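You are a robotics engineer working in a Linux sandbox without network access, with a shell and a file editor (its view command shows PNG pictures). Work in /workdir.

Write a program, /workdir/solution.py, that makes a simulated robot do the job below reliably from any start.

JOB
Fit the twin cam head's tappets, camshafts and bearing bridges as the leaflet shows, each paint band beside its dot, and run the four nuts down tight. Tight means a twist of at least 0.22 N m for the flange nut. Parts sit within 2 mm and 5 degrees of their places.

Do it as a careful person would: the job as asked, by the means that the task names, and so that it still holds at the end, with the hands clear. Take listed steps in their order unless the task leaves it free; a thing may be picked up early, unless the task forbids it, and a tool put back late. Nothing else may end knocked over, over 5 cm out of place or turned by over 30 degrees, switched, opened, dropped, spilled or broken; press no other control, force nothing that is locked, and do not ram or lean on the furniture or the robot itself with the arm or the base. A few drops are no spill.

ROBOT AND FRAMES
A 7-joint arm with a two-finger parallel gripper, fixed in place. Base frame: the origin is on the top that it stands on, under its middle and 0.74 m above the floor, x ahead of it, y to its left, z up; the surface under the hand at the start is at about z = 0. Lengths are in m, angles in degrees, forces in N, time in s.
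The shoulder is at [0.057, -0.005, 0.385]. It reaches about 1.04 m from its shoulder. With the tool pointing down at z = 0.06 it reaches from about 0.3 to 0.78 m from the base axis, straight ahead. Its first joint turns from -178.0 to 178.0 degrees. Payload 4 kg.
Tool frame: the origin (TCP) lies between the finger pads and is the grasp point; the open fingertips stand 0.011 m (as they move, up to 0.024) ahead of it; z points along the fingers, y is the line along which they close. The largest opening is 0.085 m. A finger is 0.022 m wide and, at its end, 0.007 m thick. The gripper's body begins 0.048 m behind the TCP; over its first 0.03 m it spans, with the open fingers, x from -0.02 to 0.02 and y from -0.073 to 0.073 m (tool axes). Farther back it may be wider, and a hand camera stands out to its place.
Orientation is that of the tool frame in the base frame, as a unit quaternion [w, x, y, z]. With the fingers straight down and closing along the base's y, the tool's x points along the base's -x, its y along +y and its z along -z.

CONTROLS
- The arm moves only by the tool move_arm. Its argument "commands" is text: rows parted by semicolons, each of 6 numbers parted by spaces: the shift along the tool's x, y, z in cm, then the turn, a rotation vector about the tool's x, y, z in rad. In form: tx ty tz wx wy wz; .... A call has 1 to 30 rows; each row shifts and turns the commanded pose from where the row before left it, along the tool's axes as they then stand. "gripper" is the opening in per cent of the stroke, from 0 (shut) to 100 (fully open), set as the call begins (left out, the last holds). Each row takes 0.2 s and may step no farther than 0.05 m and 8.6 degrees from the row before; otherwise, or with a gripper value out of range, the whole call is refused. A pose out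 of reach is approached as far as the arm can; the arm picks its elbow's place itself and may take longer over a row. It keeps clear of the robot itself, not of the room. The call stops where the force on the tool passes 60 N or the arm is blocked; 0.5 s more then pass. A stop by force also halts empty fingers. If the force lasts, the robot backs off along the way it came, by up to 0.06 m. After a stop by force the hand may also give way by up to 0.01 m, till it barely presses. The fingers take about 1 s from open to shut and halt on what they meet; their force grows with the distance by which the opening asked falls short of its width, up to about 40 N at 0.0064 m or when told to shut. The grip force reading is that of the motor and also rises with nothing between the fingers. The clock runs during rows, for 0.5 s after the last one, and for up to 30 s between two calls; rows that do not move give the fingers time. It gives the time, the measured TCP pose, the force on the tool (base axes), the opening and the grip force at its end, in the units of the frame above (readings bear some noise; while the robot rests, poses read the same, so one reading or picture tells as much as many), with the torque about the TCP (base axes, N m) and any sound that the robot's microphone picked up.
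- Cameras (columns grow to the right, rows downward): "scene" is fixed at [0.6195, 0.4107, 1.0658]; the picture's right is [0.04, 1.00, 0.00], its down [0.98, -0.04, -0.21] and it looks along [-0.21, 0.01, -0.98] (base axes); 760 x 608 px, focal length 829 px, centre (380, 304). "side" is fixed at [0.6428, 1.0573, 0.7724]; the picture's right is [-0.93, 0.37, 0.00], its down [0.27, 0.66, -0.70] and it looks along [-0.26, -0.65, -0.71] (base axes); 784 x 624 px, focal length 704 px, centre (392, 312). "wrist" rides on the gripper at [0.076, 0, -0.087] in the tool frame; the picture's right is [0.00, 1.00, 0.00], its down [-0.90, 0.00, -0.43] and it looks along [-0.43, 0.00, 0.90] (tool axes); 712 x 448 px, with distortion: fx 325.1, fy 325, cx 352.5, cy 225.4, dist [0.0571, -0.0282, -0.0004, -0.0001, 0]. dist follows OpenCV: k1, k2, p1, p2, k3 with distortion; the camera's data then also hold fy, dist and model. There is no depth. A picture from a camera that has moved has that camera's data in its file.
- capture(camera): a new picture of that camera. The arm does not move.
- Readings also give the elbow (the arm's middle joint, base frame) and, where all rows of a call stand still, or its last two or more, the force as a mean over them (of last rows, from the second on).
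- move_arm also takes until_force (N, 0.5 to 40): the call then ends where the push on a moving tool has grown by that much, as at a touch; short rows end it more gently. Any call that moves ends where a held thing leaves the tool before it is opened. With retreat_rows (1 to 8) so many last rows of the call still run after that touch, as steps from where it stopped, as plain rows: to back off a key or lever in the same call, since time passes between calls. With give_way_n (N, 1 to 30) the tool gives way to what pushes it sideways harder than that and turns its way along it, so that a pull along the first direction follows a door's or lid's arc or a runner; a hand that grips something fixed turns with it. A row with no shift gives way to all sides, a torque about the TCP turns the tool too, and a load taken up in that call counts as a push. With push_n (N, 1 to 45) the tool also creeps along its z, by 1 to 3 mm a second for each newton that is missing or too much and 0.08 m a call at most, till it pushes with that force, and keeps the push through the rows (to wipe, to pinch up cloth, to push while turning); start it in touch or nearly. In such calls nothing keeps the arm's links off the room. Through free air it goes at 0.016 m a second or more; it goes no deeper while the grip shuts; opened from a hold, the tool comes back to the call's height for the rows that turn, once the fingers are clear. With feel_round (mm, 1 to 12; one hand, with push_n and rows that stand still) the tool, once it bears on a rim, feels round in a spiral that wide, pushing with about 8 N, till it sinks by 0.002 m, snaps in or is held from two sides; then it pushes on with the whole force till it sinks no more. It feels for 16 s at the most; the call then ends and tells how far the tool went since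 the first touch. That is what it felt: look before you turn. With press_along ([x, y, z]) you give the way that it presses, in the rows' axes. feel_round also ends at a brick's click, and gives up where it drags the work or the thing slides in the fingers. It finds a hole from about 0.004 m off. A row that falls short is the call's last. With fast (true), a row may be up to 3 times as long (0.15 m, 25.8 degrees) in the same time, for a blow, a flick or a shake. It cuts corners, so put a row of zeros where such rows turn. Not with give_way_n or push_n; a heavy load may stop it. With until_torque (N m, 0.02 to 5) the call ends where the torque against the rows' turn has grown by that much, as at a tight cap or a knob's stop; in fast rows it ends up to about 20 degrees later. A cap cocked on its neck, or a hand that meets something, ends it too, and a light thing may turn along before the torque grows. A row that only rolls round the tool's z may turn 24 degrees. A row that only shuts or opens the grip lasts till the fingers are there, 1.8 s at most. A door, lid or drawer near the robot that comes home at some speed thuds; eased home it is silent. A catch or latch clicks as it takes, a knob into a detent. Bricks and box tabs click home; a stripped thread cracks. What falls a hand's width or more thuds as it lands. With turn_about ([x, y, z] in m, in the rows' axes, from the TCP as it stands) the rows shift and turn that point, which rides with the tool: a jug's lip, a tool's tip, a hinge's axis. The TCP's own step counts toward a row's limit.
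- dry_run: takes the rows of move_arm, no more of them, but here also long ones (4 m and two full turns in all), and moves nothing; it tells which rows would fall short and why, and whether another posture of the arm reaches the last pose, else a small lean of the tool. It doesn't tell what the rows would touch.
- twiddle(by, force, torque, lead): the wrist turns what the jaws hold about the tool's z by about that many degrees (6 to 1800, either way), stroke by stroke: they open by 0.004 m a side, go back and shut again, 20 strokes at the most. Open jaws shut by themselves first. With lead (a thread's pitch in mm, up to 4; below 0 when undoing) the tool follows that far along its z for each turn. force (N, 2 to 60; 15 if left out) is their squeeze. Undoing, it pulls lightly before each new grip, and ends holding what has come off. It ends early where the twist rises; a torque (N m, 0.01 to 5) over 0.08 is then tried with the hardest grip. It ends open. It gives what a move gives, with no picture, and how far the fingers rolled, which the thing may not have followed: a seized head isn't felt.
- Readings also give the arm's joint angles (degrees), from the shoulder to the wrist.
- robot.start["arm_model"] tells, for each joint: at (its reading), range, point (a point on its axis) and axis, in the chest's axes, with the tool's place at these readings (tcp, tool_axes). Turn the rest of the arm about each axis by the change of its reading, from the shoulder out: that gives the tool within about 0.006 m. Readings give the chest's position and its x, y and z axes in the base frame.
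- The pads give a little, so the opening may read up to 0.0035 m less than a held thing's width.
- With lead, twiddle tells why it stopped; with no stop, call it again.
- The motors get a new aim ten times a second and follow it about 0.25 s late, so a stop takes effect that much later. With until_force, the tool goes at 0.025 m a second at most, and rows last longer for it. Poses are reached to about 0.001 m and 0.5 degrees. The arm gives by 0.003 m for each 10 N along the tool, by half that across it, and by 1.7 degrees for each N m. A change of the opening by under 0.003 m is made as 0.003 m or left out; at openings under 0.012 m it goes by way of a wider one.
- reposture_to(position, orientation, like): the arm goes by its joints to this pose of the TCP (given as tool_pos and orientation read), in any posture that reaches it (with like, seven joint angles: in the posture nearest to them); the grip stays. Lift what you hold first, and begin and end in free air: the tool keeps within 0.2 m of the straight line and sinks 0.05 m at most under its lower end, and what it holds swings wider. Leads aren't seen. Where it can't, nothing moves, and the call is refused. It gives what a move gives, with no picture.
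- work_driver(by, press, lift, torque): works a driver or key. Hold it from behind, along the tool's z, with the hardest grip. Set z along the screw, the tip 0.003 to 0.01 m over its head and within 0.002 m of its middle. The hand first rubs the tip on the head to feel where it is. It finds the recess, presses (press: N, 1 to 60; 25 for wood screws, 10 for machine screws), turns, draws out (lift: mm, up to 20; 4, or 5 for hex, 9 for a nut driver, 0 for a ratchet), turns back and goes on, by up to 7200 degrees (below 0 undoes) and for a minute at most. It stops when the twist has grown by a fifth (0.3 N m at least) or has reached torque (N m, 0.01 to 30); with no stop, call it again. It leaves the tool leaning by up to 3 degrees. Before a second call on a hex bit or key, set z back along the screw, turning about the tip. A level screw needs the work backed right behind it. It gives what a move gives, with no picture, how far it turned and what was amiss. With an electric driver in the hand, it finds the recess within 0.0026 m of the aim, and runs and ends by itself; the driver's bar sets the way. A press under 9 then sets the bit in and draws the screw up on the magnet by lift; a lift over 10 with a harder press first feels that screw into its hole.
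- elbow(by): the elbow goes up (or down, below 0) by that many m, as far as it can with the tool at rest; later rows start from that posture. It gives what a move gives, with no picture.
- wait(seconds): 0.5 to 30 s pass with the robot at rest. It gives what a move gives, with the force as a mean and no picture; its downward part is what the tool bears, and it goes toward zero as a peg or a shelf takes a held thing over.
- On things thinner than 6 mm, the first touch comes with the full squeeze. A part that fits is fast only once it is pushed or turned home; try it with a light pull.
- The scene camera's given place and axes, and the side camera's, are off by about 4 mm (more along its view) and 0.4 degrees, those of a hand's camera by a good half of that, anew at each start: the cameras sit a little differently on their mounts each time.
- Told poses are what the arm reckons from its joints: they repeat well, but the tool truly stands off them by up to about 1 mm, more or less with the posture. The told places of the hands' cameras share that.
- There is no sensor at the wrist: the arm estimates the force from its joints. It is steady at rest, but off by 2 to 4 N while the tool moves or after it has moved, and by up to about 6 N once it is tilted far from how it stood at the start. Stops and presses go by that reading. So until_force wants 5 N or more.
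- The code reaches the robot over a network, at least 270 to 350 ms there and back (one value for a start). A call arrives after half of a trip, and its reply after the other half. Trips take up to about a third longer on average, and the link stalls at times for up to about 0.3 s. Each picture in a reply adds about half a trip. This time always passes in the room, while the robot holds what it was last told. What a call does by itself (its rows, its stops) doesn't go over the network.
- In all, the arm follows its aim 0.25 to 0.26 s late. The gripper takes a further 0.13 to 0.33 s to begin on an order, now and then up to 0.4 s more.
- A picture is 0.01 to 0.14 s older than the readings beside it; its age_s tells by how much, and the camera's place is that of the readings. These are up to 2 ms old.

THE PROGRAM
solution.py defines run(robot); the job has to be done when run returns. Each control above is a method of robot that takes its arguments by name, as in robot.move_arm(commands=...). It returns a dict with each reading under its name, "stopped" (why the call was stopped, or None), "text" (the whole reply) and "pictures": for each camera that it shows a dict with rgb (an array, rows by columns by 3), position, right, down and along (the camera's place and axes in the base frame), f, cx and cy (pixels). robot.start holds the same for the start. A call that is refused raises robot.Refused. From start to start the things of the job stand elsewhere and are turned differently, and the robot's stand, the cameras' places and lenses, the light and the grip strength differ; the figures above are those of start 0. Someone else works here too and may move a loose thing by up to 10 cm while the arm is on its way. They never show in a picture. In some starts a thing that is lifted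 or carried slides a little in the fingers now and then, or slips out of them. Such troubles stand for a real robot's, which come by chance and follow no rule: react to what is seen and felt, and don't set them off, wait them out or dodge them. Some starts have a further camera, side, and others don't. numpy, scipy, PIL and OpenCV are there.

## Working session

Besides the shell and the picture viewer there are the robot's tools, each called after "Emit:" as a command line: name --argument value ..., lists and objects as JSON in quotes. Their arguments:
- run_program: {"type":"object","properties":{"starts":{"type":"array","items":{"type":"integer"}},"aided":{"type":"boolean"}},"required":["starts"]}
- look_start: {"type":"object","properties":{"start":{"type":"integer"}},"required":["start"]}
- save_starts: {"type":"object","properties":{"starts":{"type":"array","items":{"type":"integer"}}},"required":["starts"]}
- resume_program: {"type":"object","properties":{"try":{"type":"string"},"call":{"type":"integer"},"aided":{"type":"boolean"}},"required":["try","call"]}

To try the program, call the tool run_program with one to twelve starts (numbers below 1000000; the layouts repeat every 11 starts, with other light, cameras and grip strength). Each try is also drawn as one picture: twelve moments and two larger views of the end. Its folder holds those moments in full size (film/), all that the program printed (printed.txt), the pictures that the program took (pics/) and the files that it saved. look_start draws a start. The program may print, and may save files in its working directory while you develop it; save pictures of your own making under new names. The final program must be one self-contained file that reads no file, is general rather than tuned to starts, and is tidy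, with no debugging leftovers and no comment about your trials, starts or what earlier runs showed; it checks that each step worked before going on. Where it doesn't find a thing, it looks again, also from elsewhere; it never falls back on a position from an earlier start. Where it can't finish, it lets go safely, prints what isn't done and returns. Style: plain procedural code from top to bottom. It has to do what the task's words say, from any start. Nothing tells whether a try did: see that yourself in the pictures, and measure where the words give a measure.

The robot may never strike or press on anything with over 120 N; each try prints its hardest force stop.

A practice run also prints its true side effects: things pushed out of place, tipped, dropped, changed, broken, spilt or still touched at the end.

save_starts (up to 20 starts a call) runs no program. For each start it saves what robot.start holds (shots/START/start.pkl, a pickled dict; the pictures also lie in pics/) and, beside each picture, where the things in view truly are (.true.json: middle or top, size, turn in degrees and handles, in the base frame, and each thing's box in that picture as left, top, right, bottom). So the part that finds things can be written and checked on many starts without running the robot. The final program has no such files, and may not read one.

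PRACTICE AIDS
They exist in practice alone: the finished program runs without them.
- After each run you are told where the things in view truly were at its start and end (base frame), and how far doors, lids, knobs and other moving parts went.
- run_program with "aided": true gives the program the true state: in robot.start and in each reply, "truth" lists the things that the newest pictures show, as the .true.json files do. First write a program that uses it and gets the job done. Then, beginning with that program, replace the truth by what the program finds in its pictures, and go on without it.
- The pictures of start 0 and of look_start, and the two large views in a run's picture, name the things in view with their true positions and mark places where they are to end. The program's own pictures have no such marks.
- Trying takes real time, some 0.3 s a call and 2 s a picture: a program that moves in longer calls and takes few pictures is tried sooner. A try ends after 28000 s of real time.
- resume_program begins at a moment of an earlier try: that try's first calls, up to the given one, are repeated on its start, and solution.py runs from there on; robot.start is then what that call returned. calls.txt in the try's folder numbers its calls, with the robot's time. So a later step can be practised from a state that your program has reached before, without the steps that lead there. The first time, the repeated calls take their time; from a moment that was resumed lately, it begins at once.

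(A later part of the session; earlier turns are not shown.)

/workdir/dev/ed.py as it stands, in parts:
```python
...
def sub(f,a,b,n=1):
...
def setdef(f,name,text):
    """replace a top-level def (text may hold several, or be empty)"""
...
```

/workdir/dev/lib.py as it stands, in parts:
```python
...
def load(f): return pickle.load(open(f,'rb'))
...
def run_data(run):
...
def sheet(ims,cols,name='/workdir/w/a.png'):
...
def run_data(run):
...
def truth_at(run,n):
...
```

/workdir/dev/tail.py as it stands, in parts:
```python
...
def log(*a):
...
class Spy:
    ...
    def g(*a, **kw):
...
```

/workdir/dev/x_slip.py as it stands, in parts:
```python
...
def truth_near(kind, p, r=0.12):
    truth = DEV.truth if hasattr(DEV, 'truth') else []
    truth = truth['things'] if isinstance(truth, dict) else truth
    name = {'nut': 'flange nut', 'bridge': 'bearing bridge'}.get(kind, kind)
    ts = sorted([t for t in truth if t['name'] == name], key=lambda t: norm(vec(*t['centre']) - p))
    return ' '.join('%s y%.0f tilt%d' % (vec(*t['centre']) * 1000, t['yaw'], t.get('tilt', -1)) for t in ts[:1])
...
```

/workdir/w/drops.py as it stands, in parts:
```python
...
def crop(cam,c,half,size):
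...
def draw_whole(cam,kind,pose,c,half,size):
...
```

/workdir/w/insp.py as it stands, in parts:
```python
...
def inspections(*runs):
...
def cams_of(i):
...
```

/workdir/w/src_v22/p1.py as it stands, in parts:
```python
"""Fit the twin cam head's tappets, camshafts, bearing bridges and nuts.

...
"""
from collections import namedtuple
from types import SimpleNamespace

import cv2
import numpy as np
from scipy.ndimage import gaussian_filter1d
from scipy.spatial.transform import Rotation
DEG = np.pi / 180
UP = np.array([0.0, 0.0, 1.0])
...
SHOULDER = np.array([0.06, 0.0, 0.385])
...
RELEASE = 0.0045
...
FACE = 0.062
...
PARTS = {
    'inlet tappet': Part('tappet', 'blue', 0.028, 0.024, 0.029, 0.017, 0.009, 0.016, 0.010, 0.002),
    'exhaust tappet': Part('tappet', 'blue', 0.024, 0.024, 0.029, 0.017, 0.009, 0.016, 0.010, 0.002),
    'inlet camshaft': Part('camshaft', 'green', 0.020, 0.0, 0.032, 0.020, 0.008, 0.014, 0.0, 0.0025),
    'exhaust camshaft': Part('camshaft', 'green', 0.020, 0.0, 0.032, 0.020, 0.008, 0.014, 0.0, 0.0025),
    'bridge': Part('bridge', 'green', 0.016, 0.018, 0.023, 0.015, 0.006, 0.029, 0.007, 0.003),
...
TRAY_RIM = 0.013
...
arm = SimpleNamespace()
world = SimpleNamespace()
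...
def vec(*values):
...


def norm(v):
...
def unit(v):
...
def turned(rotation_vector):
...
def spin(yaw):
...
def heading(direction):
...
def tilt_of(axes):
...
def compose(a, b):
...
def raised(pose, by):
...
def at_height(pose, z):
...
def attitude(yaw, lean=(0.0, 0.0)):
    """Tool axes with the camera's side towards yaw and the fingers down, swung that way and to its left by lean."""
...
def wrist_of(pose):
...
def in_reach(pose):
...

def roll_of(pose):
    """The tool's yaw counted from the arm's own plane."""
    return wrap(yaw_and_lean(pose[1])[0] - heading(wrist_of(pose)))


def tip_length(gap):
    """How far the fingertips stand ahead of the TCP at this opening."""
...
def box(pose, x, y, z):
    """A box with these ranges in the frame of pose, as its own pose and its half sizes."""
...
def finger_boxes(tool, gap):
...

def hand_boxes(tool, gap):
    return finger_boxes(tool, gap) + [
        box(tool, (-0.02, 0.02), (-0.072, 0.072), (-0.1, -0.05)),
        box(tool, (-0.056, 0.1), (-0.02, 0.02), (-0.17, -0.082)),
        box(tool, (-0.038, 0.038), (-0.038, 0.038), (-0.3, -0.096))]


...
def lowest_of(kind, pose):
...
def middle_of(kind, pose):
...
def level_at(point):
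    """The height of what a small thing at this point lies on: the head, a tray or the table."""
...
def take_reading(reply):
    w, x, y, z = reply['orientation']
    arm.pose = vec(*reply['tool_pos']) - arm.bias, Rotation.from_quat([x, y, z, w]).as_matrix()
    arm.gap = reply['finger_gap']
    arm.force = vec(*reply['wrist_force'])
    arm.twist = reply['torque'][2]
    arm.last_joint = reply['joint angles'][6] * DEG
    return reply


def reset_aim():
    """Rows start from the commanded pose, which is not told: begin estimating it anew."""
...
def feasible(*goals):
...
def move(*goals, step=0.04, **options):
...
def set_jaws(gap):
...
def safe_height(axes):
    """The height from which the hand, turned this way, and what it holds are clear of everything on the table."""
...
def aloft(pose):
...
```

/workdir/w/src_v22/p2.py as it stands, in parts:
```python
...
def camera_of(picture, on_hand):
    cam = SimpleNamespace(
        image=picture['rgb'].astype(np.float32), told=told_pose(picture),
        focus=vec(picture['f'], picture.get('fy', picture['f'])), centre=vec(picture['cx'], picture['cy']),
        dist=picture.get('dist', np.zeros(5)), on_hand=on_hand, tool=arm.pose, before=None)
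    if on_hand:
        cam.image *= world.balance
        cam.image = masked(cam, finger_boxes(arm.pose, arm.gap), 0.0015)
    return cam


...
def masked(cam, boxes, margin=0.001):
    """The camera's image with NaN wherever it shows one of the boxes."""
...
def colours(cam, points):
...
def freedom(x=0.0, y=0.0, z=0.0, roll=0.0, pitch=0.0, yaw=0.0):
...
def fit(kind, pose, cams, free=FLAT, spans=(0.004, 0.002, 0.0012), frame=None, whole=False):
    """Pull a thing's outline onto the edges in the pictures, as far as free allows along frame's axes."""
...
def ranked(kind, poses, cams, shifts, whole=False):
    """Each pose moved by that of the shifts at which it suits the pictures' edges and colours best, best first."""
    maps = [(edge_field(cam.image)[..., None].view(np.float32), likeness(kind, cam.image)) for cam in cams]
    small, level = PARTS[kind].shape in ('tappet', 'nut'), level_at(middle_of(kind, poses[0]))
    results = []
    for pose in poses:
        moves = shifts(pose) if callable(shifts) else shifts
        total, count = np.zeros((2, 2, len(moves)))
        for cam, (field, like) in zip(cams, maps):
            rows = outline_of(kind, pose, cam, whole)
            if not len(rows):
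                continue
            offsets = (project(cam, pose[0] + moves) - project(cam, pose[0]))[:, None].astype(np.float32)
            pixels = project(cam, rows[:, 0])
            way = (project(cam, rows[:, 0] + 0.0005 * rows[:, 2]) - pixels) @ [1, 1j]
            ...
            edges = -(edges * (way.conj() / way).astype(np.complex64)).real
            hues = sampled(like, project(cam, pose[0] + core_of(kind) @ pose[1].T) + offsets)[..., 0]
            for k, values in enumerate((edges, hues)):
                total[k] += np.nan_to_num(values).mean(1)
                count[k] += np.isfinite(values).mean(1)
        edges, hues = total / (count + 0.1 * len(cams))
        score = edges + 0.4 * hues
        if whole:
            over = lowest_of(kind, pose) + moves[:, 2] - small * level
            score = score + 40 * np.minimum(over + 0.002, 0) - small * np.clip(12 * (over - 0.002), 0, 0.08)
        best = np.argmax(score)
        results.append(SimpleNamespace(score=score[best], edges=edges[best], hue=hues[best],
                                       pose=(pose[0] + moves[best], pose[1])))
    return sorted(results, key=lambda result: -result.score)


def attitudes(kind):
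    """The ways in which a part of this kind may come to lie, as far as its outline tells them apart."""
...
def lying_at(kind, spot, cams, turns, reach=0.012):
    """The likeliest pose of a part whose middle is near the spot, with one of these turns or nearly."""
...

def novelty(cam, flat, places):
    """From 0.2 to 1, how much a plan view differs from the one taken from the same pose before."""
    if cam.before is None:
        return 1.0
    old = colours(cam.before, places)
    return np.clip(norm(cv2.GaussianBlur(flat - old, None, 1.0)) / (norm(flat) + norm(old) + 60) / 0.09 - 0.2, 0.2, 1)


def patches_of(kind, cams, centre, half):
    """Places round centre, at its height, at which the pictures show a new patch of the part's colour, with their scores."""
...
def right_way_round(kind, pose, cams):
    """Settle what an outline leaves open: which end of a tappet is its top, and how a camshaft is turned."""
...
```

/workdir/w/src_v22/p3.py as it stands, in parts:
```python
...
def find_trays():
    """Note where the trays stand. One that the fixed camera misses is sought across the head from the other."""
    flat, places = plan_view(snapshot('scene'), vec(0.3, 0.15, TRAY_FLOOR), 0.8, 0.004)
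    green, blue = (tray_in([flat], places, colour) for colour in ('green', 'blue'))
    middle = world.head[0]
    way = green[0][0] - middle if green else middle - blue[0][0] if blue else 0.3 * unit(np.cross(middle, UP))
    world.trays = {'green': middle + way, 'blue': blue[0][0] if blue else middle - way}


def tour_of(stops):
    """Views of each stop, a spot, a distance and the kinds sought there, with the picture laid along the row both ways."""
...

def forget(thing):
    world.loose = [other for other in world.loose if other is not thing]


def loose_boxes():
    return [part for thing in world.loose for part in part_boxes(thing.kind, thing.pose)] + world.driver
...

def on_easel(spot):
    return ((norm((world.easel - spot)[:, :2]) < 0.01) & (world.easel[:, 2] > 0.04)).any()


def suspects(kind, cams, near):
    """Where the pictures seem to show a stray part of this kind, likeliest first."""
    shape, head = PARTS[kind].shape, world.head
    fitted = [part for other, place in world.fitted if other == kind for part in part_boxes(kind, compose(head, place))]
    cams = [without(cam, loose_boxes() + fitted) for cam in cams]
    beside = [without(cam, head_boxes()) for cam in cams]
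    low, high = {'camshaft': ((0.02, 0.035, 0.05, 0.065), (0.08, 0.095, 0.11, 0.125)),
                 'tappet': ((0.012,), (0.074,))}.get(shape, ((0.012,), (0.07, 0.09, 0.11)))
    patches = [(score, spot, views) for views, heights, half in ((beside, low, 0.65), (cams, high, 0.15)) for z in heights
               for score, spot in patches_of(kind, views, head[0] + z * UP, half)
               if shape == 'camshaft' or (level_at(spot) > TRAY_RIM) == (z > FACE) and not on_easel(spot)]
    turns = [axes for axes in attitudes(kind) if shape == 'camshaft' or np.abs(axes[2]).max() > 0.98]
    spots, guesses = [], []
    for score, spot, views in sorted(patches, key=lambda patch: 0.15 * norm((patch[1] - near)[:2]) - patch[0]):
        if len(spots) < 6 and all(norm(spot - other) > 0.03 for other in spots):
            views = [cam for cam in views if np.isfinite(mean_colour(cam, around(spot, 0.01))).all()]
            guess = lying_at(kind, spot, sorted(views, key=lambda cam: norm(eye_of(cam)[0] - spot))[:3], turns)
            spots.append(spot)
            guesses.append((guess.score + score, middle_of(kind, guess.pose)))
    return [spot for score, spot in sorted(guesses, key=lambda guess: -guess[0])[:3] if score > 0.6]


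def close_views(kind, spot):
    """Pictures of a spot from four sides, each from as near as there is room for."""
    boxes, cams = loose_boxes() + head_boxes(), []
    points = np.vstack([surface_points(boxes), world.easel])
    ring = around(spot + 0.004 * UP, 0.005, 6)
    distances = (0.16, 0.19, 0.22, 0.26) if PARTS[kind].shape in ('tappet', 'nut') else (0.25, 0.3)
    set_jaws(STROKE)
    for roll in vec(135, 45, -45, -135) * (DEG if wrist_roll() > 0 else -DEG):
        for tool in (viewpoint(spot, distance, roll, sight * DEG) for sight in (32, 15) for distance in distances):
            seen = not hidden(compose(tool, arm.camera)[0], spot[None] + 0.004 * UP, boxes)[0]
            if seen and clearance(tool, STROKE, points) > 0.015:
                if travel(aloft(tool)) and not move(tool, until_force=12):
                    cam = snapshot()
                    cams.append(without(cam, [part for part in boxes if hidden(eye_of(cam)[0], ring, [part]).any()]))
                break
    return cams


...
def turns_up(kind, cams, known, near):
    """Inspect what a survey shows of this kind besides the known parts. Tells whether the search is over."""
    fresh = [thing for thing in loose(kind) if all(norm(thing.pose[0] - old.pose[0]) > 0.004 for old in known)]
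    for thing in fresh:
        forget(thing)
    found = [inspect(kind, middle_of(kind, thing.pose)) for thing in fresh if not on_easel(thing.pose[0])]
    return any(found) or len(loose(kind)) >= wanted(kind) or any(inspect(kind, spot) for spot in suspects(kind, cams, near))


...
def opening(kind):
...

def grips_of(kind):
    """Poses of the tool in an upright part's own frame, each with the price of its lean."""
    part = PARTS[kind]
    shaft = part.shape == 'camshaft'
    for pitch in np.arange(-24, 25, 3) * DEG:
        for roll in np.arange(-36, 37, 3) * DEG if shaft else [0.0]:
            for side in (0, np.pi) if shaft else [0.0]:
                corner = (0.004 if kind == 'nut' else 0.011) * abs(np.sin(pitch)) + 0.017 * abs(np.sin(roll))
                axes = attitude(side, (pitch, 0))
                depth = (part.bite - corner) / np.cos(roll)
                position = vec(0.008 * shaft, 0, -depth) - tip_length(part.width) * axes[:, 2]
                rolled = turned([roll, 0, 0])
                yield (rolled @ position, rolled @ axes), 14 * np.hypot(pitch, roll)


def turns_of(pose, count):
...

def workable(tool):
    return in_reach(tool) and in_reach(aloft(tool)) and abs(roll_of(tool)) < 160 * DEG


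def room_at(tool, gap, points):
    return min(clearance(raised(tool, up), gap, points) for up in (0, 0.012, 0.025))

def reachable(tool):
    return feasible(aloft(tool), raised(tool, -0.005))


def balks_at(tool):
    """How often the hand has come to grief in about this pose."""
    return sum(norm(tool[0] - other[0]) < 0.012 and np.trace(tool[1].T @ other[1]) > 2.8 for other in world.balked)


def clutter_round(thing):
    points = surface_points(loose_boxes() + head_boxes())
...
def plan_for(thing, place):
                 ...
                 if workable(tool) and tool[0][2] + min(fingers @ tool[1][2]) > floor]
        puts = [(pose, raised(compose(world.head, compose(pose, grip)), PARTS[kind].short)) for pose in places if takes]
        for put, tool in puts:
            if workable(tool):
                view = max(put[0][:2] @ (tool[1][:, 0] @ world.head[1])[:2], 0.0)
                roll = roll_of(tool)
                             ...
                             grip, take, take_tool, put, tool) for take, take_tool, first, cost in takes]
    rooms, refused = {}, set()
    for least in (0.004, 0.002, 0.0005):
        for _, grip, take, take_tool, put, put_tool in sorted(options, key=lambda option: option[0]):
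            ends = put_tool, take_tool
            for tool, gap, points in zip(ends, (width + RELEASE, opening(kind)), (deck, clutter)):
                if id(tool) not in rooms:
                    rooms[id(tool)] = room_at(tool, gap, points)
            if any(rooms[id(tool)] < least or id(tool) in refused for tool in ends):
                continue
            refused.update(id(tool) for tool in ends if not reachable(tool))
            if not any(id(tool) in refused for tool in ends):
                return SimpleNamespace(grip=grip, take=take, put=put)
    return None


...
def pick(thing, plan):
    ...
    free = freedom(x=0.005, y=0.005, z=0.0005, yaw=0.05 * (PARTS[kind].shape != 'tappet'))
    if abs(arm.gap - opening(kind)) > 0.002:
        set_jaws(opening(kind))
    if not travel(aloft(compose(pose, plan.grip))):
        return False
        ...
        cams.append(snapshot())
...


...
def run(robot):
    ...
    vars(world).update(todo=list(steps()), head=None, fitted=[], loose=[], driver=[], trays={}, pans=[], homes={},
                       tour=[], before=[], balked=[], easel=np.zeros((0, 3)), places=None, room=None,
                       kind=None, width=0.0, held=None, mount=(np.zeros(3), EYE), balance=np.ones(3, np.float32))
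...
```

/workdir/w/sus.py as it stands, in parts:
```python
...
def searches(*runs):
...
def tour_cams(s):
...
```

```bash
cd /workdir && cat > w/e30.py <<'E'
exec(open('/workdir/dev/ed.py').read())
# --- elbow and the wall behind the robot
sub('p1',"""    arm.last_joint = reply['joint angles'][6] * DEG
""","""    arm.last_joint = reply['joint angles'][6] * DEG
    arm.elbow = vec(*reply['elbow'])
""")
setdef('p1','travel','''
def lift_elbow():
    """Bring the elbow back up if it has swung far out to one side."""
    line = unit(wrist_of(arm.pose))
    side = unit(np.cross(UP, line))
    elbow = arm.elbow - SHOULDER
    if np.arctan2(abs(elbow @ side), elbow @ np.cross(line, side)) > 55 * DEG:
        take_reading(arm.robot.elbow(by=0.3))
        reset_aim()


def travel(goal):
    """Straight up and across above everything, to the goal. Tells whether the hand got there."""
    height = max(safe_height(arm.aim[1]), safe_height(goal[1]))
    rise = [at_height(arm.aim, height)] if arm.aim[0][2] < height - 0.005 else []
    if move(*rise, goal) or norm(arm.pose[0] - goal[0]) > 0.01:
        return False
    if not world.held:
        lift_elbow()
    return True
''')
sub('p1','''def roll_of(pose):''','''def alike(pose, other, distance, angle):
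    return norm(pose[0] - other[0]) < distance and np.trace(pose[1].T @ other[1]) > 1 + 2 * np.cos(angle)


def roll_of(pose):''')
sub('p3',"""    world.trays = {'green': middle + way, 'blue': blue[0][0] if blue else middle - way}
""","""    world.trays = {'green': middle + way, 'blue': blue[0][0] if blue else middle - way}
    across = unit(np.cross(world.trays['green'] - world.trays['blue'], UP))
    world.front = across * np.sign(across @ middle)
""")
setdef('p3','workable','''
def workable(tool):
    """Whether the pose is in reach with the wrist on the work's side of the shoulder, away from the wall."""
    return in_reach(tool) and in_reach(aloft(tool)) and abs(roll_of(tool)) < 160 * DEG and wrist_of(tool) @ world.front > 0.1
''')
setdef('p3','reachable','''
def reachable(tool):
    """Whether the arm can go down to this pose. One that is close to a refused pose is not asked for again."""
    if any(alike(tool, other, 0.006, 5 * DEG) for other in world.refused):
        return False
    if feasible(aloft(tool), raised(tool, -0.005)):
        return True
    world.refused.append(tool)
    return False
''')
setdef('p3','balks_at','''
def balks_at(tool):
    """How often the hand has come to grief in about this pose."""
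    return sum(alike(tool, other, 0.012, 25 * DEG) for other in world.balked)
''')
setdef('p3','grips_of','''
def grips_of(kind):
    """Poses of the tool in an upright part's own frame, each with the price of its lean and of a shallow hold."""
    part = PARTS[kind]
    shaft = part.shape == 'camshaft'
    variants = product(range(-36, 37, 3), (0, np.pi), (0, 0.007)) if shaft else [(0, 0.0, 0)]
    for pitch, (roll, side, less) in product(np.arange(-24, 25, 3) * DEG, variants):
        roll *= DEG
        corner = (0.004 if kind == 'nut' else 0.011) * abs(np.sin(pitch)) + 0.017 * abs(np.sin(roll))
        axes, rolled = attitude(side, (pitch, 0)), turned([roll, 0, 0])
        depth = (part.bite - less - corner) / np.cos(roll)
        position = vec(0.008 * shaft, 0, -depth) - tip_length(part.width) * axes[:, 2]
        if depth > 0.003:
            yield (rolled @ position, rolled @ axes), 14 * np.hypot(pitch, roll) + 600 * less
''')
sub('p1','from collections import namedtuple\n','from collections import namedtuple\nfrom itertools import product\n')
sub('p3',"""    rooms, refused = {}, set()
""","""    rooms = {}
""")
sub('p3',"""            ends = put_tool, take_tool
            for tool, gap, points in zip(ends, (width + RELEASE, opening(kind)), (deck, clutter)):
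                if id(tool) not in rooms:
                    rooms[id(tool)] = room_at(tool, gap, points)
            if any(rooms[id(tool)] < least or id(tool) in refused for tool in ends):
                continue
            refused.update(id(tool) for tool in ends if not reachable(tool))
            if not any(id(tool) in refused for tool in ends):
                return SimpleNamespace(grip=grip, take=take, put=put)
""","""            ends = take_tool, put_tool
            for tool, gap, points in zip(ends, (opening(kind), width + RELEASE), (clutter, deck)):
                if id(tool) not in rooms:
                    rooms[id(tool)] = room_at(tool, gap, points)
            if all(rooms[id(tool)] > least for tool in ends) and all(map(reachable, ends)):
                return SimpleNamespace(grip=grip, take=take, put=put)
""")
sub('p3',"""    if abs(arm.gap - opening(kind)) > 0.002:
        set_jaws(opening(kind))
    if not travel(aloft(compose(pose, plan.grip))):""","""    if not travel(aloft(compose(pose, plan.grip))):""")
sub('p3',"""        forget(thing)
        near, plan =""","""        forget(thing)
        world.refused = []
        if abs(arm.gap - opening(kind)) > 0.002:
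            set_jaws(opening(kind))
        near, plan =""")
sub('p3',"tour=[], before=[], balked=[],","front=None, tour=[], before=[], balked=[], refused=[],")
# --- false suspects
sub('p1',"""def hand_boxes(tool, gap):
    return finger_boxes(tool, gap) + [
        box(tool, (-0.02, 0.02), (-0.072, 0.072), (-0.1, -0.05)),
        box(tool""","""def gripper_boxes(tool, gap):
    return finger_boxes(tool, gap) + [box(tool, (-0.02, 0.02), (-0.072, 0.072), (-0.1, -0.05))]


def hand_boxes(tool, gap):
    return gripper_boxes(tool, gap) + [
        box(tool""")
E
python3 w/e30.py && cat > w/t63.py <<'E'
exec(open('/workdir/w/sus.py').read())
ims=[]
for run,n in (('021_start4',942),('021_start4',1024),('021_start9',30)):
    R,S=run_data(run); n=min(k for k in S if k>=n)
    cam=at(run,n); im=raw(run,n)[:,:,::-1].copy()
    m=np.isnan(masked(cam,gripper_boxes(arm.pose,arm.gap)[-1:],0.003)[...,0])
    im[m]=im[m]*0.6+np.array([0,0,100]); ims.append(im)
sheet(ims,2)
E
python3 w/t63.py
```

```text
(no output)
```

View /workdir/w/a.png

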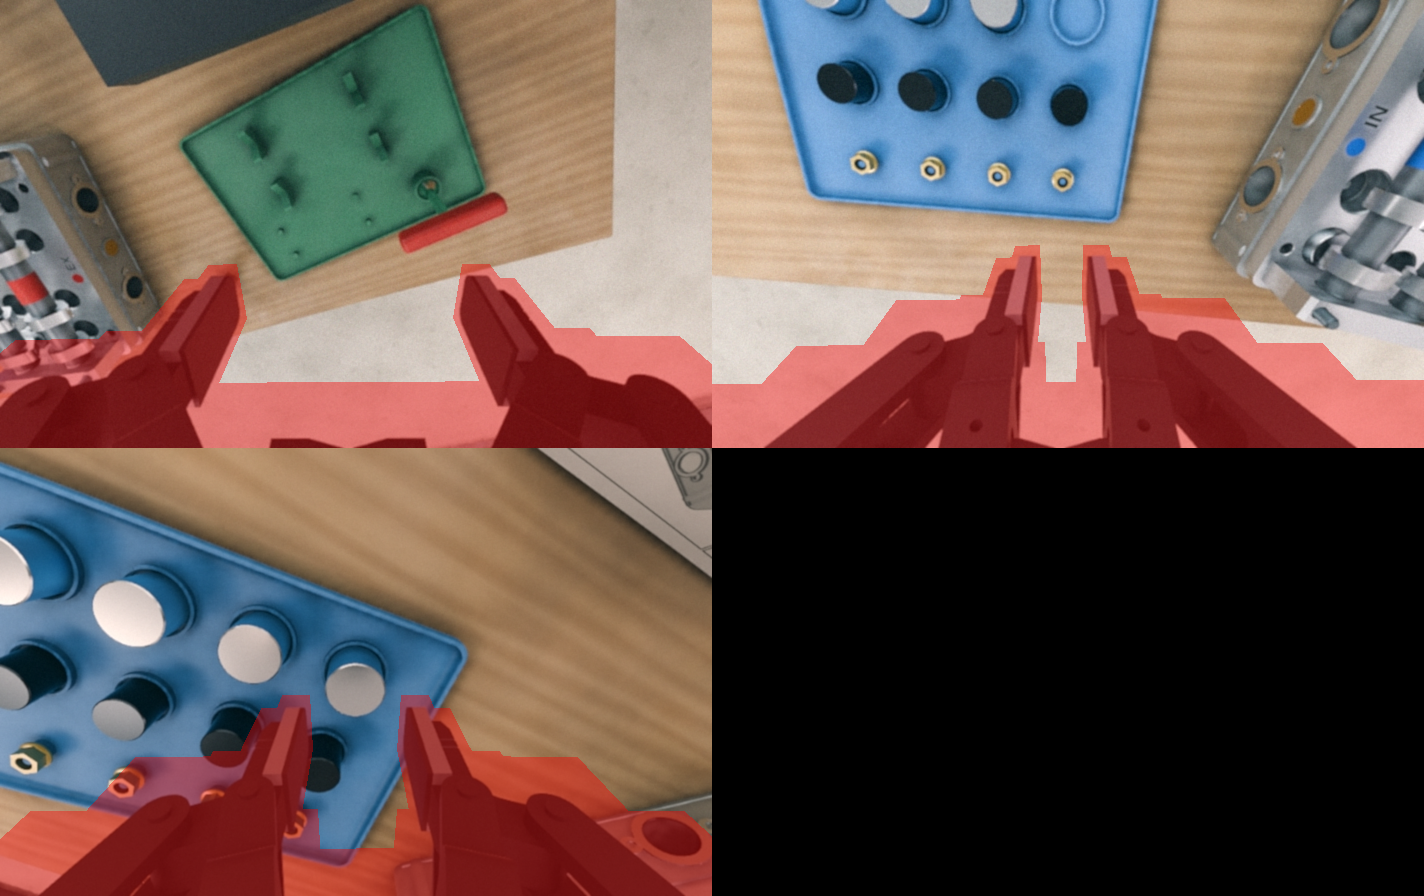

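```bash
cd /workdir && cat > w/e31.py <<'E'
exec(open('/workdir/dev/ed.py').read())
sub('p2',"cam.image = masked(cam, finger_boxes(arm.pose, arm.gap), 0.0015)","cam.image = masked(cam, gripper_boxes(arm.pose, arm.gap), 0.0015)")
setdef('p2','novelty','''
def novelty(cam, flat, places):
    """From 0.2 to 1, how much a plan view differs from the one taken from the same pose before."""
    if cam.before is None:
        return 1.0
    old = colours(cam.before, places)
    change = norm(cv2.GaussianBlur(flat - old, None, 1.0)) / (norm(flat) + norm(old) + 60)
    return np.clip(minimum_filter(np.nan_to_num(change, nan=0.06), 3) / 0.09 - 0.2, 0.2, 1)
''')
sub('p1',"from scipy.ndimage import gaussian_filter1d","from scipy.ndimage import gaussian_filter1d, minimum_filter")
sub('p2',"""            over = lowest_of(kind, pose) + moves[:, 2] - small * level
            score = score + 40 * np.minimum(over + 0.002, 0) - small * np.clip(12 * (over - 0.002), 0, 0.08)
""","""            over = lowest_of(kind, pose) + moves[:, 2] - small * level
            score = score + 40 * np.minimum(over + dip, 0) - small * np.clip(12 * (over - 0.002), 0, 0.08)
""")
sub('p2',"""    results = []
    for pose in poses:
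        moves =""","""    dip, results = 0.014 if level > TRAY_RIM else 0.002, []
    for pose in poses:
        moves =""")
setdef('p3','on_easel','''
def plausible(spot):
    """Whether a part may have come to lie here: not far from the row of trays, in reach, and not on the easel."""
    one, other = world.trays.values()
    along, across = (spot - (one + other) / 2) @ np.c_[unit(other - one), world.front]
    easel = ((norm((world.easel - spot)[:, :2]) < 0.01) & (world.easel[:, 2] > 0.04)).any()
    return (abs(along) < norm(other - one) / 2 + 0.25 and abs(across) < 0.26 and (spot - SHOULDER) @ world.front > 0.1
            and 0.2 < norm((spot - SHOULDER)[:2]) < 0.84 and not easel)
''')
sub('p3',"""               if shape == 'camshaft' or (level_at(spot) > TRAY_RIM) == (z > FACE) and not on_easel(spot)]
    turns = [axes for axes in attitudes(kind) if shape == 'camshaft' or np.abs(axes[2]).max() > 0.98]
""","""               if plausible(spot) and (shape == 'camshaft' or (level_at(spot) > TRAY_RIM) == (z > FACE))]
    turns = [axes for axes in attitudes(kind) if shape in ('camshaft', 'tappet') or np.abs(axes[2]).max() > 0.98]
""")
sub('p3',"guesses.append((guess.score + score, ","guesses.append((guess.score + 2 * score, ")
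sub('p3',"for thing in fresh if not on_easel(thing.pose[0])]","for thing in fresh if plausible(thing.pose[0])]")
E
python3 w/e31.py && cat w/drops.py | head -30; cat > w/t64.py <<'E'
exec(open('/workdir/w/sus.py').read())
import sys
_at=at
def at(run,n):
    c=_at(run,n); a=unit(np.cross(world.trays['green']-world.trays['blue'],UP)); world.front=a*np.sign(a@world.head[0]); return c
src=open('/workdir/src/p3.py').read(); a=src.index('def suspects'); b=src.index('def close_views')
exec(src[a:b].replace("    return [spot for score, spot in sorted(guesses, key=lambda guess: -guess[0])[:3] if score > 0.6]","    return sorted(guesses,key=lambda g:-g[0])").replace("guesses.append((guess.score + 2 * score, middle_of(kind, guess.pose)))","guesses.append((guess.score + 2 * score, middle_of(kind, guess.pose),guess.score,score))"))
name={'nut':'flange nut','bridge':'bearing bridge'}
seen=set()
for s in searches(*sys.argv[1:]):
    key=(s.run,s.kind,s.first,tuple((s.near*20).round()))
    if key in seen: continue
    seen.add(key)
    cams=tour_cams(s); t0=time.time()
    T={}
    for n in s.pics:
        for t in truth_at(s.run,n):
            if t['name']==name.get(s.kind,s.kind): T[tuple(np.round(t['centre'],3))]=t
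    known=[middle_of(t.kind,t.pose) for t in world.loose]+[middle_of(k,compose(world.head,p)) for k,p in world.fitted]
    stray=[vec(*c) for c in T if all(norm(vec(*c)-k)>0.012 for k in known)]
    out=suspects(s.kind,cams,s.near)
    print(s.run,s.pics[-1],s.kind,'first' if s.first else 'second','stray',[(c*1000).round().astype(int).tolist() for c in stray],'|',' '.join('%s%.2f(%.2f,%.2f)'%('*' if any(norm(c-o[1])<0.02 for c in stray) else '',o[0],o[2],o[3]) for o in out),'%.0fs'%(time.time()-t0),flush=True)
E
(timeout 560 python3 w/t64.py 021_start0 021_start2 > w/o1.txt 2>&1 &) ; timeout 560 python3 w/t64.py 021_start4 021_start9 > w/o2.txt 2>&1; sleep 5; cat w/o1.txt w/o2.txt
```

```text
exec(open('/workdir/dev/lib.py').read())
import re,ast
def drops():
    out=[]
    for s in range(10):
        run='018_start%d'%s; last=None
        for l in open('/workdir/runs/%s/log.txt'%run):
            if l.startswith('DROP'):
                last=ast.literal_eval(l.split('truth',1)[1].strip())
            if l.startswith('VIEWS'):
                kind=re.match(r'VIEWS (.*?) \[',l).group(1); pics=ast.literal_eval(l[l.rindex('['):].strip())
                out.append(SimpleNamespace(run=run,kind=kind,t=last[0],c=vec(*last[0]['centre']),pics=pics))
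    return out
def crop(cam,c,half,size):
    u,v=project(cam,c); s=half*cam.focus[0]/norm(eye_of(cam)[0]-c)
    M=np.array([[size/2/s,0,size/2-u*size/2/s],[0,size/2/s,size/2-v*size/2/s]])
    return cv2.warpAffine(np.nan_to_num(cam.image,nan=128).clip(0,255).astype(np.uint8)[:,:,::-1],M,(size,size),flags=cv2.INTER_CUBIC)
def draw_whole(cam,kind,pose,c,half,size):
    u,v=project(cam,c); s=half*cam.focus[0]/norm(eye_of(cam)[0]-c); im=crop(cam,c,half,size)
    for p in project(cam,outline_of(kind,pose,cam,True)[:,0]):
        q=(p-(u,v))*size/2/s+size/2; cv2.circle(im,(int(round(q[0])),int(round(q[1]))),1,(0,255,255),-1)
    return im
021_start0 56 inlet tappet first stray [[447, 346, 72]] | *1.59(0.86,0.36) 1.14(0.88,0.13) 1.02(0.63,0.20) 0.95(0.69,0.13) 0.80(0.50,0.15) 0.78(0.44,0.17) 7s
021_start0 109 inlet tappet second stray [[447, 346, 72]] | 1.68(0.78,0.45) 1.65(0.74,0.46) 1.65(0.75,0.45) 1.61(0.72,0.44) 1.48(0.57,0.45) 1.43(0.48,0.47) 6s
021_start0 190 inlet camshaft first stray [[390, 491, 64]] | *2.09(0.87,0.61) 1.15(0.69,0.23) *1.02(0.55,0.23) 0.96(0.43,0.27) 0.47(0.13,0.17) 0.40(0.07,0.16) 32s
021_start0 1063 bridge first stray [[311, 507, 15]] | *1.87(1.13,0.37) *1.76(1.06,0.35) *1.75(0.88,0.44) 1.04(0.65,0.19) 1.00(0.65,0.18) 0.92(0.63,0.14) 42s
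021_start2 58 inlet tappet first stray [[413, 272, 70]] | *1.62(0.86,0.38) 1.17(0.89,0.14) 1.12(0.77,0.18) 1.04(0.75,0.15) 0.97(0.58,0.20) 0.94(0.68,0.13) 7s
021_start2 111 inlet tappet second stray [[639, 258, 17], [413, 272, 70]] | *2.52(1.17,0.67) 1.83(0.86,0.48) 1.75(0.77,0.49) 1.70(0.77,0.47) 1.69(0.77,0.46) 1.67(0.72,0.47) 8s
021_start2 7614 inlet camshaft first stray [[203, 174, 19]] | *2.23(0.85,0.69) *1.49(0.77,0.36) 0.86(0.28,0.29) 0.78(0.25,0.27) 0.64(0.23,0.20) 0.33(-0.04,0.19) 32s
021_start2 7643 inlet camshaft first stray [[203, 174, 19]] | *2.22(0.84,0.69) *1.42(0.69,0.37) 0.86(0.28,0.29) 0.76(0.24,0.26) 0.61(0.20,0.20) 0.34(-0.04,0.19) 32s
021_start2 7926 bridge first stray [[323, 307, 71]] | *1.69(1.09,0.30) *1.40(0.83,0.28) 1.25(0.77,0.24) 1.20(0.74,0.23) 1.08(0.75,0.17) 1.02(0.67,0.17) 47s
021_start2 8107 nut first stray [[608, 355, 14]] | *1.25(0.50,0.37) 0.33(0.22,0.05) 0.24(0.07,0.08) 0.20(0.06,0.07) 0.13(0.03,0.05) 0.10(-0.03,0.07) 10s
021_start4 52 inlet tappet first stray [[524, 346, 19]] | *2.31(1.06,0.63) 1.21(0.93,0.14) 1.13(0.83,0.15) 1.05(0.76,0.14) 0.96(0.67,0.15) 0.95(0.68,0.13) 6s
021_start4 243 inlet camshaft first stray [[176, 291, 58]] | *2.23(0.82,0.71) 1.14(0.68,0.23) *0.92(0.39,0.26) *0.83(0.28,0.27) 0.57(0.23,0.17) 0.18(-0.13,0.16) 31s
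021_start4 490 inlet camshaft first stray [[359, 318, 86]] | *2.18(0.86,0.66) *1.92(0.84,0.54) 1.14(0.68,0.23) 0.97(0.58,0.19) 0.96(0.55,0.20) 0.86(0.34,0.26) 30s
021_start4 745 bridge first stray [[215, 379, 8]] | *2.26(1.15,0.56) *1.66(0.61,0.53) 1.57(0.65,0.46) 0.91(0.64,0.13) 0.91(0.58,0.16) 0.87(0.58,0.14) 42s
021_start4 784 bridge first stray [[191, 261, 8]] | *2.31(1.21,0.55) *1.75(0.66,0.55) *1.75(0.71,0.52) 1.08(0.82,0.13) 0.92(0.62,0.15) 0.88(0.55,0.16) 45s
021_start4 841 bridge first stray [[183, 432, 56]] | 1.07(0.70,0.19) 1.04(0.70,0.17) 0.98(0.58,0.20) 0.86(0.49,0.19) 0.47(0.15,0.16) 0.46(0.07,0.19) 45s
021_start4 894 bridge second stray [[183, 432, 56], [41, 415, 14]] | *2.31(1.18,0.57) *2.00(0.84,0.58) 1.63(0.72,0.45) 1.61(0.68,0.46) 1.53(0.66,0.43) 1.33(0.51,0.41) 44s
021_start4 948 bridge first stray [[183, 432, 56]] | 1.22(0.85,0.19) 1.13(0.77,0.18) 1.03(0.68,0.17) 0.82(0.45,0.19) 0.47(0.14,0.17) 0.47(0.05,0.21) 42s
021_start4 978 bridge second stray [[183, 432, 56]] | 1.60(0.67,0.46) 1.58(0.70,0.44) 1.56(0.72,0.42) 1.55(0.68,0.43) 1.49(0.68,0.41) 1.47(0.66,0.40) 38s
021_start4 1047 nut first stray [] | 1.54(0.99,0.28) 0.35(0.25,0.05) 0.27(0.17,0.05) 5s
021_start9 52 inlet tappet first stray [[455, -82, 12]] | *1.82(1.08,0.37) 1.03(0.63,0.20) 0.99(0.58,0.21) 0.98(0.66,0.16) 0.97(0.61,0.18) 0.97(0.61,0.18) 6s
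021_start9 1543 inlet camshaft first stray [[464, -4, 98]] | *2.12(0.87,0.62) *1.50(0.65,0.42) 1.14(0.72,0.21) 1.12(0.69,0.21) 0.99(0.60,0.19) 0.81(0.42,0.20) 31s
021_start9 1580 inlet camshaft first stray [[464, -4, 98]] | *2.18(0.90,0.64) *1.46(0.62,0.42) 1.16(0.72,0.22) 1.12(0.70,0.21) 0.95(0.59,0.18) 0.82(0.42,0.20) 31s
021_start9 1671 bridge first stray [[389, 119, 8]] | *2.20(1.15,0.52) *1.79(0.71,0.54) *1.64(0.72,0.46) 1.02(0.69,0.17) 0.99(0.68,0.15) 0.84(0.54,0.15) 43s
021_start9 1728 bridge first stray [[466, 191, 56]] | 1.10(0.67,0.22) 1.10(0.69,0.21) 1.09(0.68,0.20) 1.06(0.69,0.18) 0.56(0.12,0.22) 0.44(0.10,0.17) 33s
021_start9 1757 bridge first stray [[466, 191, 56]] | 1.15(0.68,0.24) 1.14(0.69,0.22) 1.12(0.66,0.23) 1.07(0.72,0.17) 1.02(0.68,0.17) 0.53(0.12,0.21) 28s
021_start9 1847 bridge first stray [[466, 191, 56]] | 1.05(0.69,0.18) 1.01(0.68,0.16) 1.00(0.65,0.17) 0.97(0.68,0.14) 0.94(0.64,0.15) 0.54(0.15,0.20) 41s
```

```bash
cd /workdir && cat > w/t65.py <<'E'
exec(open('/workdir/w/insp.py').read())
import sys
def expected_of(i):
    L=[l for l in open('/workdir/runs/%s/log.txt'%i.run)]
    k=[k for k,l in enumerate(L) if '#%d pic wrist'%i.pics[0] in l][0]
    return [l for l in L[:k] if '> inspect' in l][-1]
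ims=[]
for i in inspections('021_start0','021_start4','021_start9'):
    if i.kind=='bridge' and i.real and i.c[2]>0.05 and i.c[2]<0.06:
        cams=cams_of(i); print(i.run,i.n,expected_of(i).strip()[:150],i.got,i.c,i.yaw)
        turns=[spin(y*DEG)@turned([0,s*90*DEG,0]) for y in range(0,360,10) for s in (1,)]
        t0=time.time(); best=lying_at('bridge',i.spot,cams,turns)
        print('   ',(middle_of('bridge',best.pose)*1000).round(1),best.pose[1][:,2].round(2),'s%.2f e%.2f h%.2f'%(best.score,best.edges,best.hue),'%.1fs'%(time.time()-t0))
        for f in (lambda c:crop(c,i.c,0.07,178),lambda c:draw_whole(c,i.kind,best.pose,i.c,0.07,178)):
            row=[f(c) for c in cams]; row+=[np.zeros_like(row[0])]*(4-len(row)); ims+=row
sheet(ims,8)
E
python3 w/t65.py
```

```text
021_start0 1132 > inspect bridge [501.8 -55.9  56. ] <[494.  -60.4  56. ] y30.0 tilt90 to-150> [502.3 -56.9  56. ] tilt90 [ 0.502 -0.056  0.056] 120.0
    [507.5 -53.4  56.5] [0.86 0.5  0.12] s0.74 e0.67 h0.19 3.1s
021_start4 825 > inspect bridge [182.8 431.   56. ] <[190.6 435.5  56. ] y-150.0 tilt90 to30> False [0.183 0.432 0.056] -60.0
    [182.3 433.2  56. ] [-0.87 -0.5   0.  ] s0.70 e0.63 h0.19 3.0s
021_start9 1712 > inspect bridge [466.4 190.4  56. ] <[457.4 190.4  56. ] y0.0 tilt90 to180> False [0.466 0.191 0.056] 90.0
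    [467.4 190.9  57. ] [-0. -1.  0.] s0.59 e0.56 h0.07 3.0s
```

View /workdir/w/a.png

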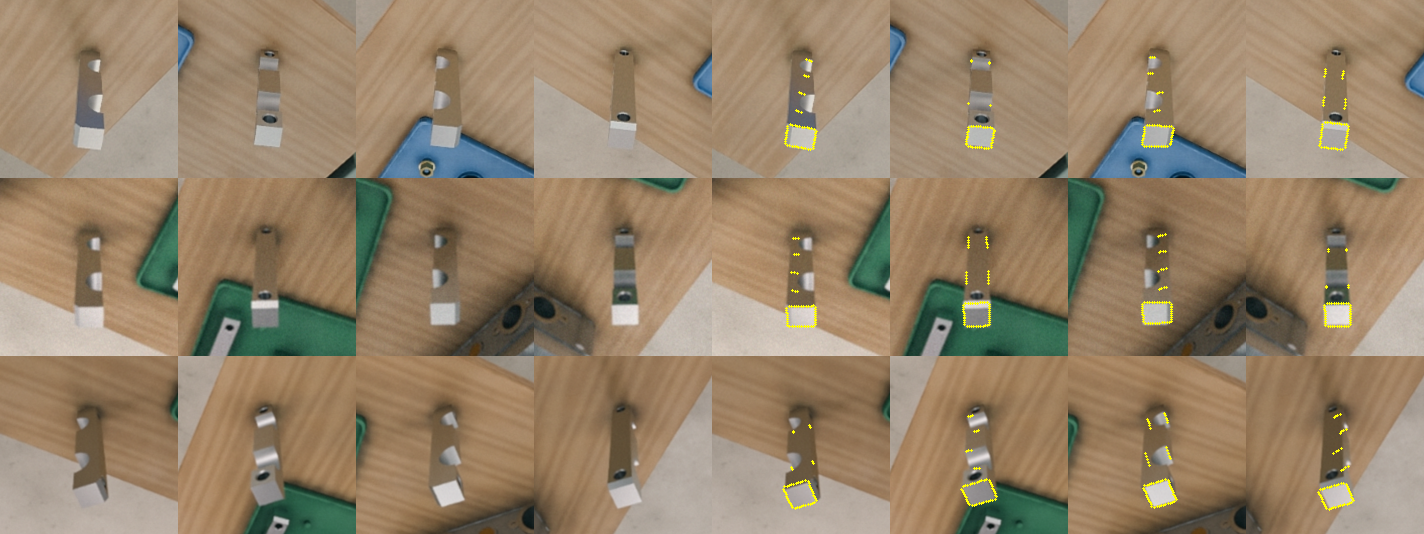

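```bash
cd /workdir && cat > w/t66.py <<'E'
exec(open('/workdir/w/insp.py').read())
import sys,pickle
out=[]; seen=set()
for i in inspections('021_start0','021_start2','021_start4','021_start9','020_start0','020_start2','020_start9'):
    if 'cam' in i.kind and i.real and (i.run,tuple((i.c*300).round())) not in seen:
        seen.add((i.run,tuple((i.c*300).round())))
        cams=cams_of(i)
        if len(cams)<2: continue
        t0=time.time(); best=lying_at(i.kind,i.spot,cams,attitudes(i.kind)); pose=right_way_round(i.kind,best.pose,cams)
        if pose is None: print(i.run,i.n,'none'); continue
        f=fit(i.kind,pose,cams,freedom(0.005,0.005,0.005,0,0.1,0.1),(0.004,0.003,0.002,0.0015,0.0012))
        T=[t for t in truth_at(i.run,i.pics[-1]) if t['name']==i.kind][0]
        print(i.run,i.n,i.expected,'truth',T['centre'],T['yaw'],T.get('tilt'),'got',(pose[0]*1000).round(1),'y%.1f p%.1f tilt%.0f'%(heading(pose[1][:,0])/DEG,np.arcsin(pose[1][2,0])/DEG,tilt_of(pose[1])/DEG),'e%.2f'%best.edges,'plain',sh(f),'%.0fs'%(time.time()-t0),flush=True)
        out.append((i,f.pose,T))
pickle.dump(out,open('/workdir/w/camcases.pkl','wb'))
print(T)
E
timeout 570 python3 w/t66.py
```

```text
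021_start0 203 False truth [0.39, 0.491, 0.064] 78.0 15 got [389.1 483.7  65.8] y77.5 p-9.7 tilt15 e0.59 plain {inlet camshaft [389.2 483.7  65.9] y77.5 n696 s0.98 m0.50 d[-0. -0.  0.] [ 0.  0. -0.]} 7s
021_start0 231 True truth [0.302, 0.682, 0.032] 89.0 0 got [302.9 673.7  33.1] y89.1 p0.0 tilt0 e0.64 plain {inlet camshaft [303.  673.7  33.1] y89.1 n668 s0.95 m0.55 d[ 0. -0. -0.] [-0.  -0.1  0. ]} 7s
021_start0 315 False truth [0.358, 0.683, 0.032] 89.0 11 got [359.2 675.3  33.3] y89.1 p-0.1 tilt16 e0.66 plain {exhaust camshaft [359.1 675.3  33.2] y89.2 n672 s0.96 m0.57 d[ 0.1  0.  -0. ] [ 0.  -0.4  0.1]} 7s
021_start0 549 True truth [0.358, 0.681, 0.032] 89.0 27 got [359.2 673.2  33.3] y89.2 p0.2 tilt48 e0.66 plain {exhaust camshaft [359.1 673.2  33.3] y89.2 n675 s0.96 m0.63 d[0. 0. 0.] [ 0.  -0.1  0.1]} 7s
021_start0 906 False truth [0.359, 0.681, 0.032] 89.0 56 got [359.5 672.5  32.8] y89.2 p0.4 tilt44 e0.61 plain {exhaust camshaft [359.5 672.5  32.9] y89.2 n679 s0.97 m0.54 d[-0.  -0.1  0. ] [ 0.  0. -0.]} 7s
021_start2 2061 True truth [0.035, 0.265, 0.032] 172.0 1 got [ 43.  263.4  36. ] y172.0 p0.0 tilt12 e0.56 plain {inlet camshaft [ 42.9 263.4  33.4] y172.1 n508 s0.92 m0.54 d[ 0.1 -0.5 -2.5] [-0.  -0.2  0.2]} 5s
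021_start2 3493 True truth [0.036, 0.264, 0.032] 172.0 11 got [ 44.  263.1  35. ] y172.0 p0.0 tilt4 e0.57 plain {inlet camshaft [ 44.2 263.   33.1] y172.2 n517 s0.94 m0.50 d[-0.2 -0.  -1.9] [-0.   0.   0.2]} 5s
021_start2 7627 False truth [0.203, 0.174, 0.019] 166.0 28 got [210.7 171.5  19.6] y166.5 p1.7 tilt4 e0.59 plain {inlet camshaft [210.6 171.5  19.6] y166.6 n665 s0.92 m0.43 d[0. 0. 0.] [-0.  -0.3  0. ]} 7s
021_start2 7866 False truth [0.043, 0.32, 0.032] 172.0 2 got [ 51.4 318.5  34. ] y172.0 p0.0 tilt4 e0.61 plain {exhaust camshaft [ 51.4 318.7  33.4] y172.2 n688 s0.94 m0.60 d[ 0.  -0.2 -0.6] [ 0.  -0.2  0.1]} 7s
021_start4 269 False truth [0.176, 0.291, 0.058] -171.0 34 got [182.7 292.8  60.5] y-171.1 p-8.1 tilt25 e0.61 plain {inlet camshaft [182.7 292.8  60.4] y-171.0 n692 s0.98 m0.66 d[-0.   0.1 -0. ] [0.  0.  0.1]} 7s
021_start4 317 True truth [0.013, 0.279, 0.032] -172.0 13 got [ 19.8 281.2  35. ] y-172.0 p0.0 tilt4 e0.58 plain {inlet camshaft [ 19.9 281.4  33.7] y-171.9 n525 s0.93 m0.58 d[-0.1 -0.1 -1.3] [ 0.  -0.3  0.1]} 5s
021_start4 503 False truth [0.359, 0.318, 0.086] -100.0 40 got [360.3 326.5  87. ] y-100.0 p0.0 tilt36 e0.54 plain {inlet camshaft [360.2 326.3  86.5] y-100.0 n678 s0.97 m0.61 d[ 0.2  0.2 -0.5] [ 0.  -0.1 -0. ]} 7s
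021_start9 144 False truth [0.237, 0.148, 0.034] 132.0 64 got [241.7 143.4  35.2] y133.0 p9.8 tilt108 e0.50 plain {inlet camshaft [242.  143.5  34.9] y132.5 n657 s0.87 m0.51 d[-0.2  0.3 -0.1] [ 0.  -0.2  2. ]} 7s
021_start9 1139 False truth [0.237, 0.149, 0.034] 134.0 53 got [242.1 144.7  34.7] y135.5 p11.1 tilt112 e0.51 plain {inlet camshaft [242.1 144.7  35. ] y135.6 n631 s0.85 m0.48 d[ 0.  -0.3 -0.1] [ 0.   0.1 -0.4]} 7s
021_start9 1465 True truth [0.196, 0.183, 0.032] 139.0 11 got [202. 179.  36.] y140.0 p0.0 tilt0 e0.55 plain {inlet camshaft [201.9 179.4  33.4] y139.8 n696 s0.93 m0.62 d[ 0.3 -0.3 -2.6] [ 0.  -2.2 -0.2]} 8s
021_start9 1556 False truth [0.464, -0.004, 0.098] 1.0 11 got [457.   -3.8  99.3] y0.8 p0.8 tilt20 e0.54 plain {inlet camshaft [457.   -3.8  99.3] y0.8 n721 s0.96 m0.57 d[0. 0. 0.] [-0. -0. -0.]} 7s
{'name': 'inlet camshaft', 'centre': [0.464, -0.004, 0.098], 'size': [0.239, 0.047, 0.047], 'yaw': 1.0, 'tilt': 11, 'foot_top_z': [0.069, 0.128]}
```

```bash
cd /workdir && cat > w/t67.py <<'E'
exec(open('/workdir/w/insp.py').read())
C=load('/workdir/w/camcases.pkl'); ims=[]
for k in (4,12,7):
    i,pose,T=C[k]; cams=cams_of(i)
    for c in cams: ims.append(crop(c,pose[0],0.12,356))
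sheet(ims,4)
E
python3 w/t67.py
```

```text
(no output)
```

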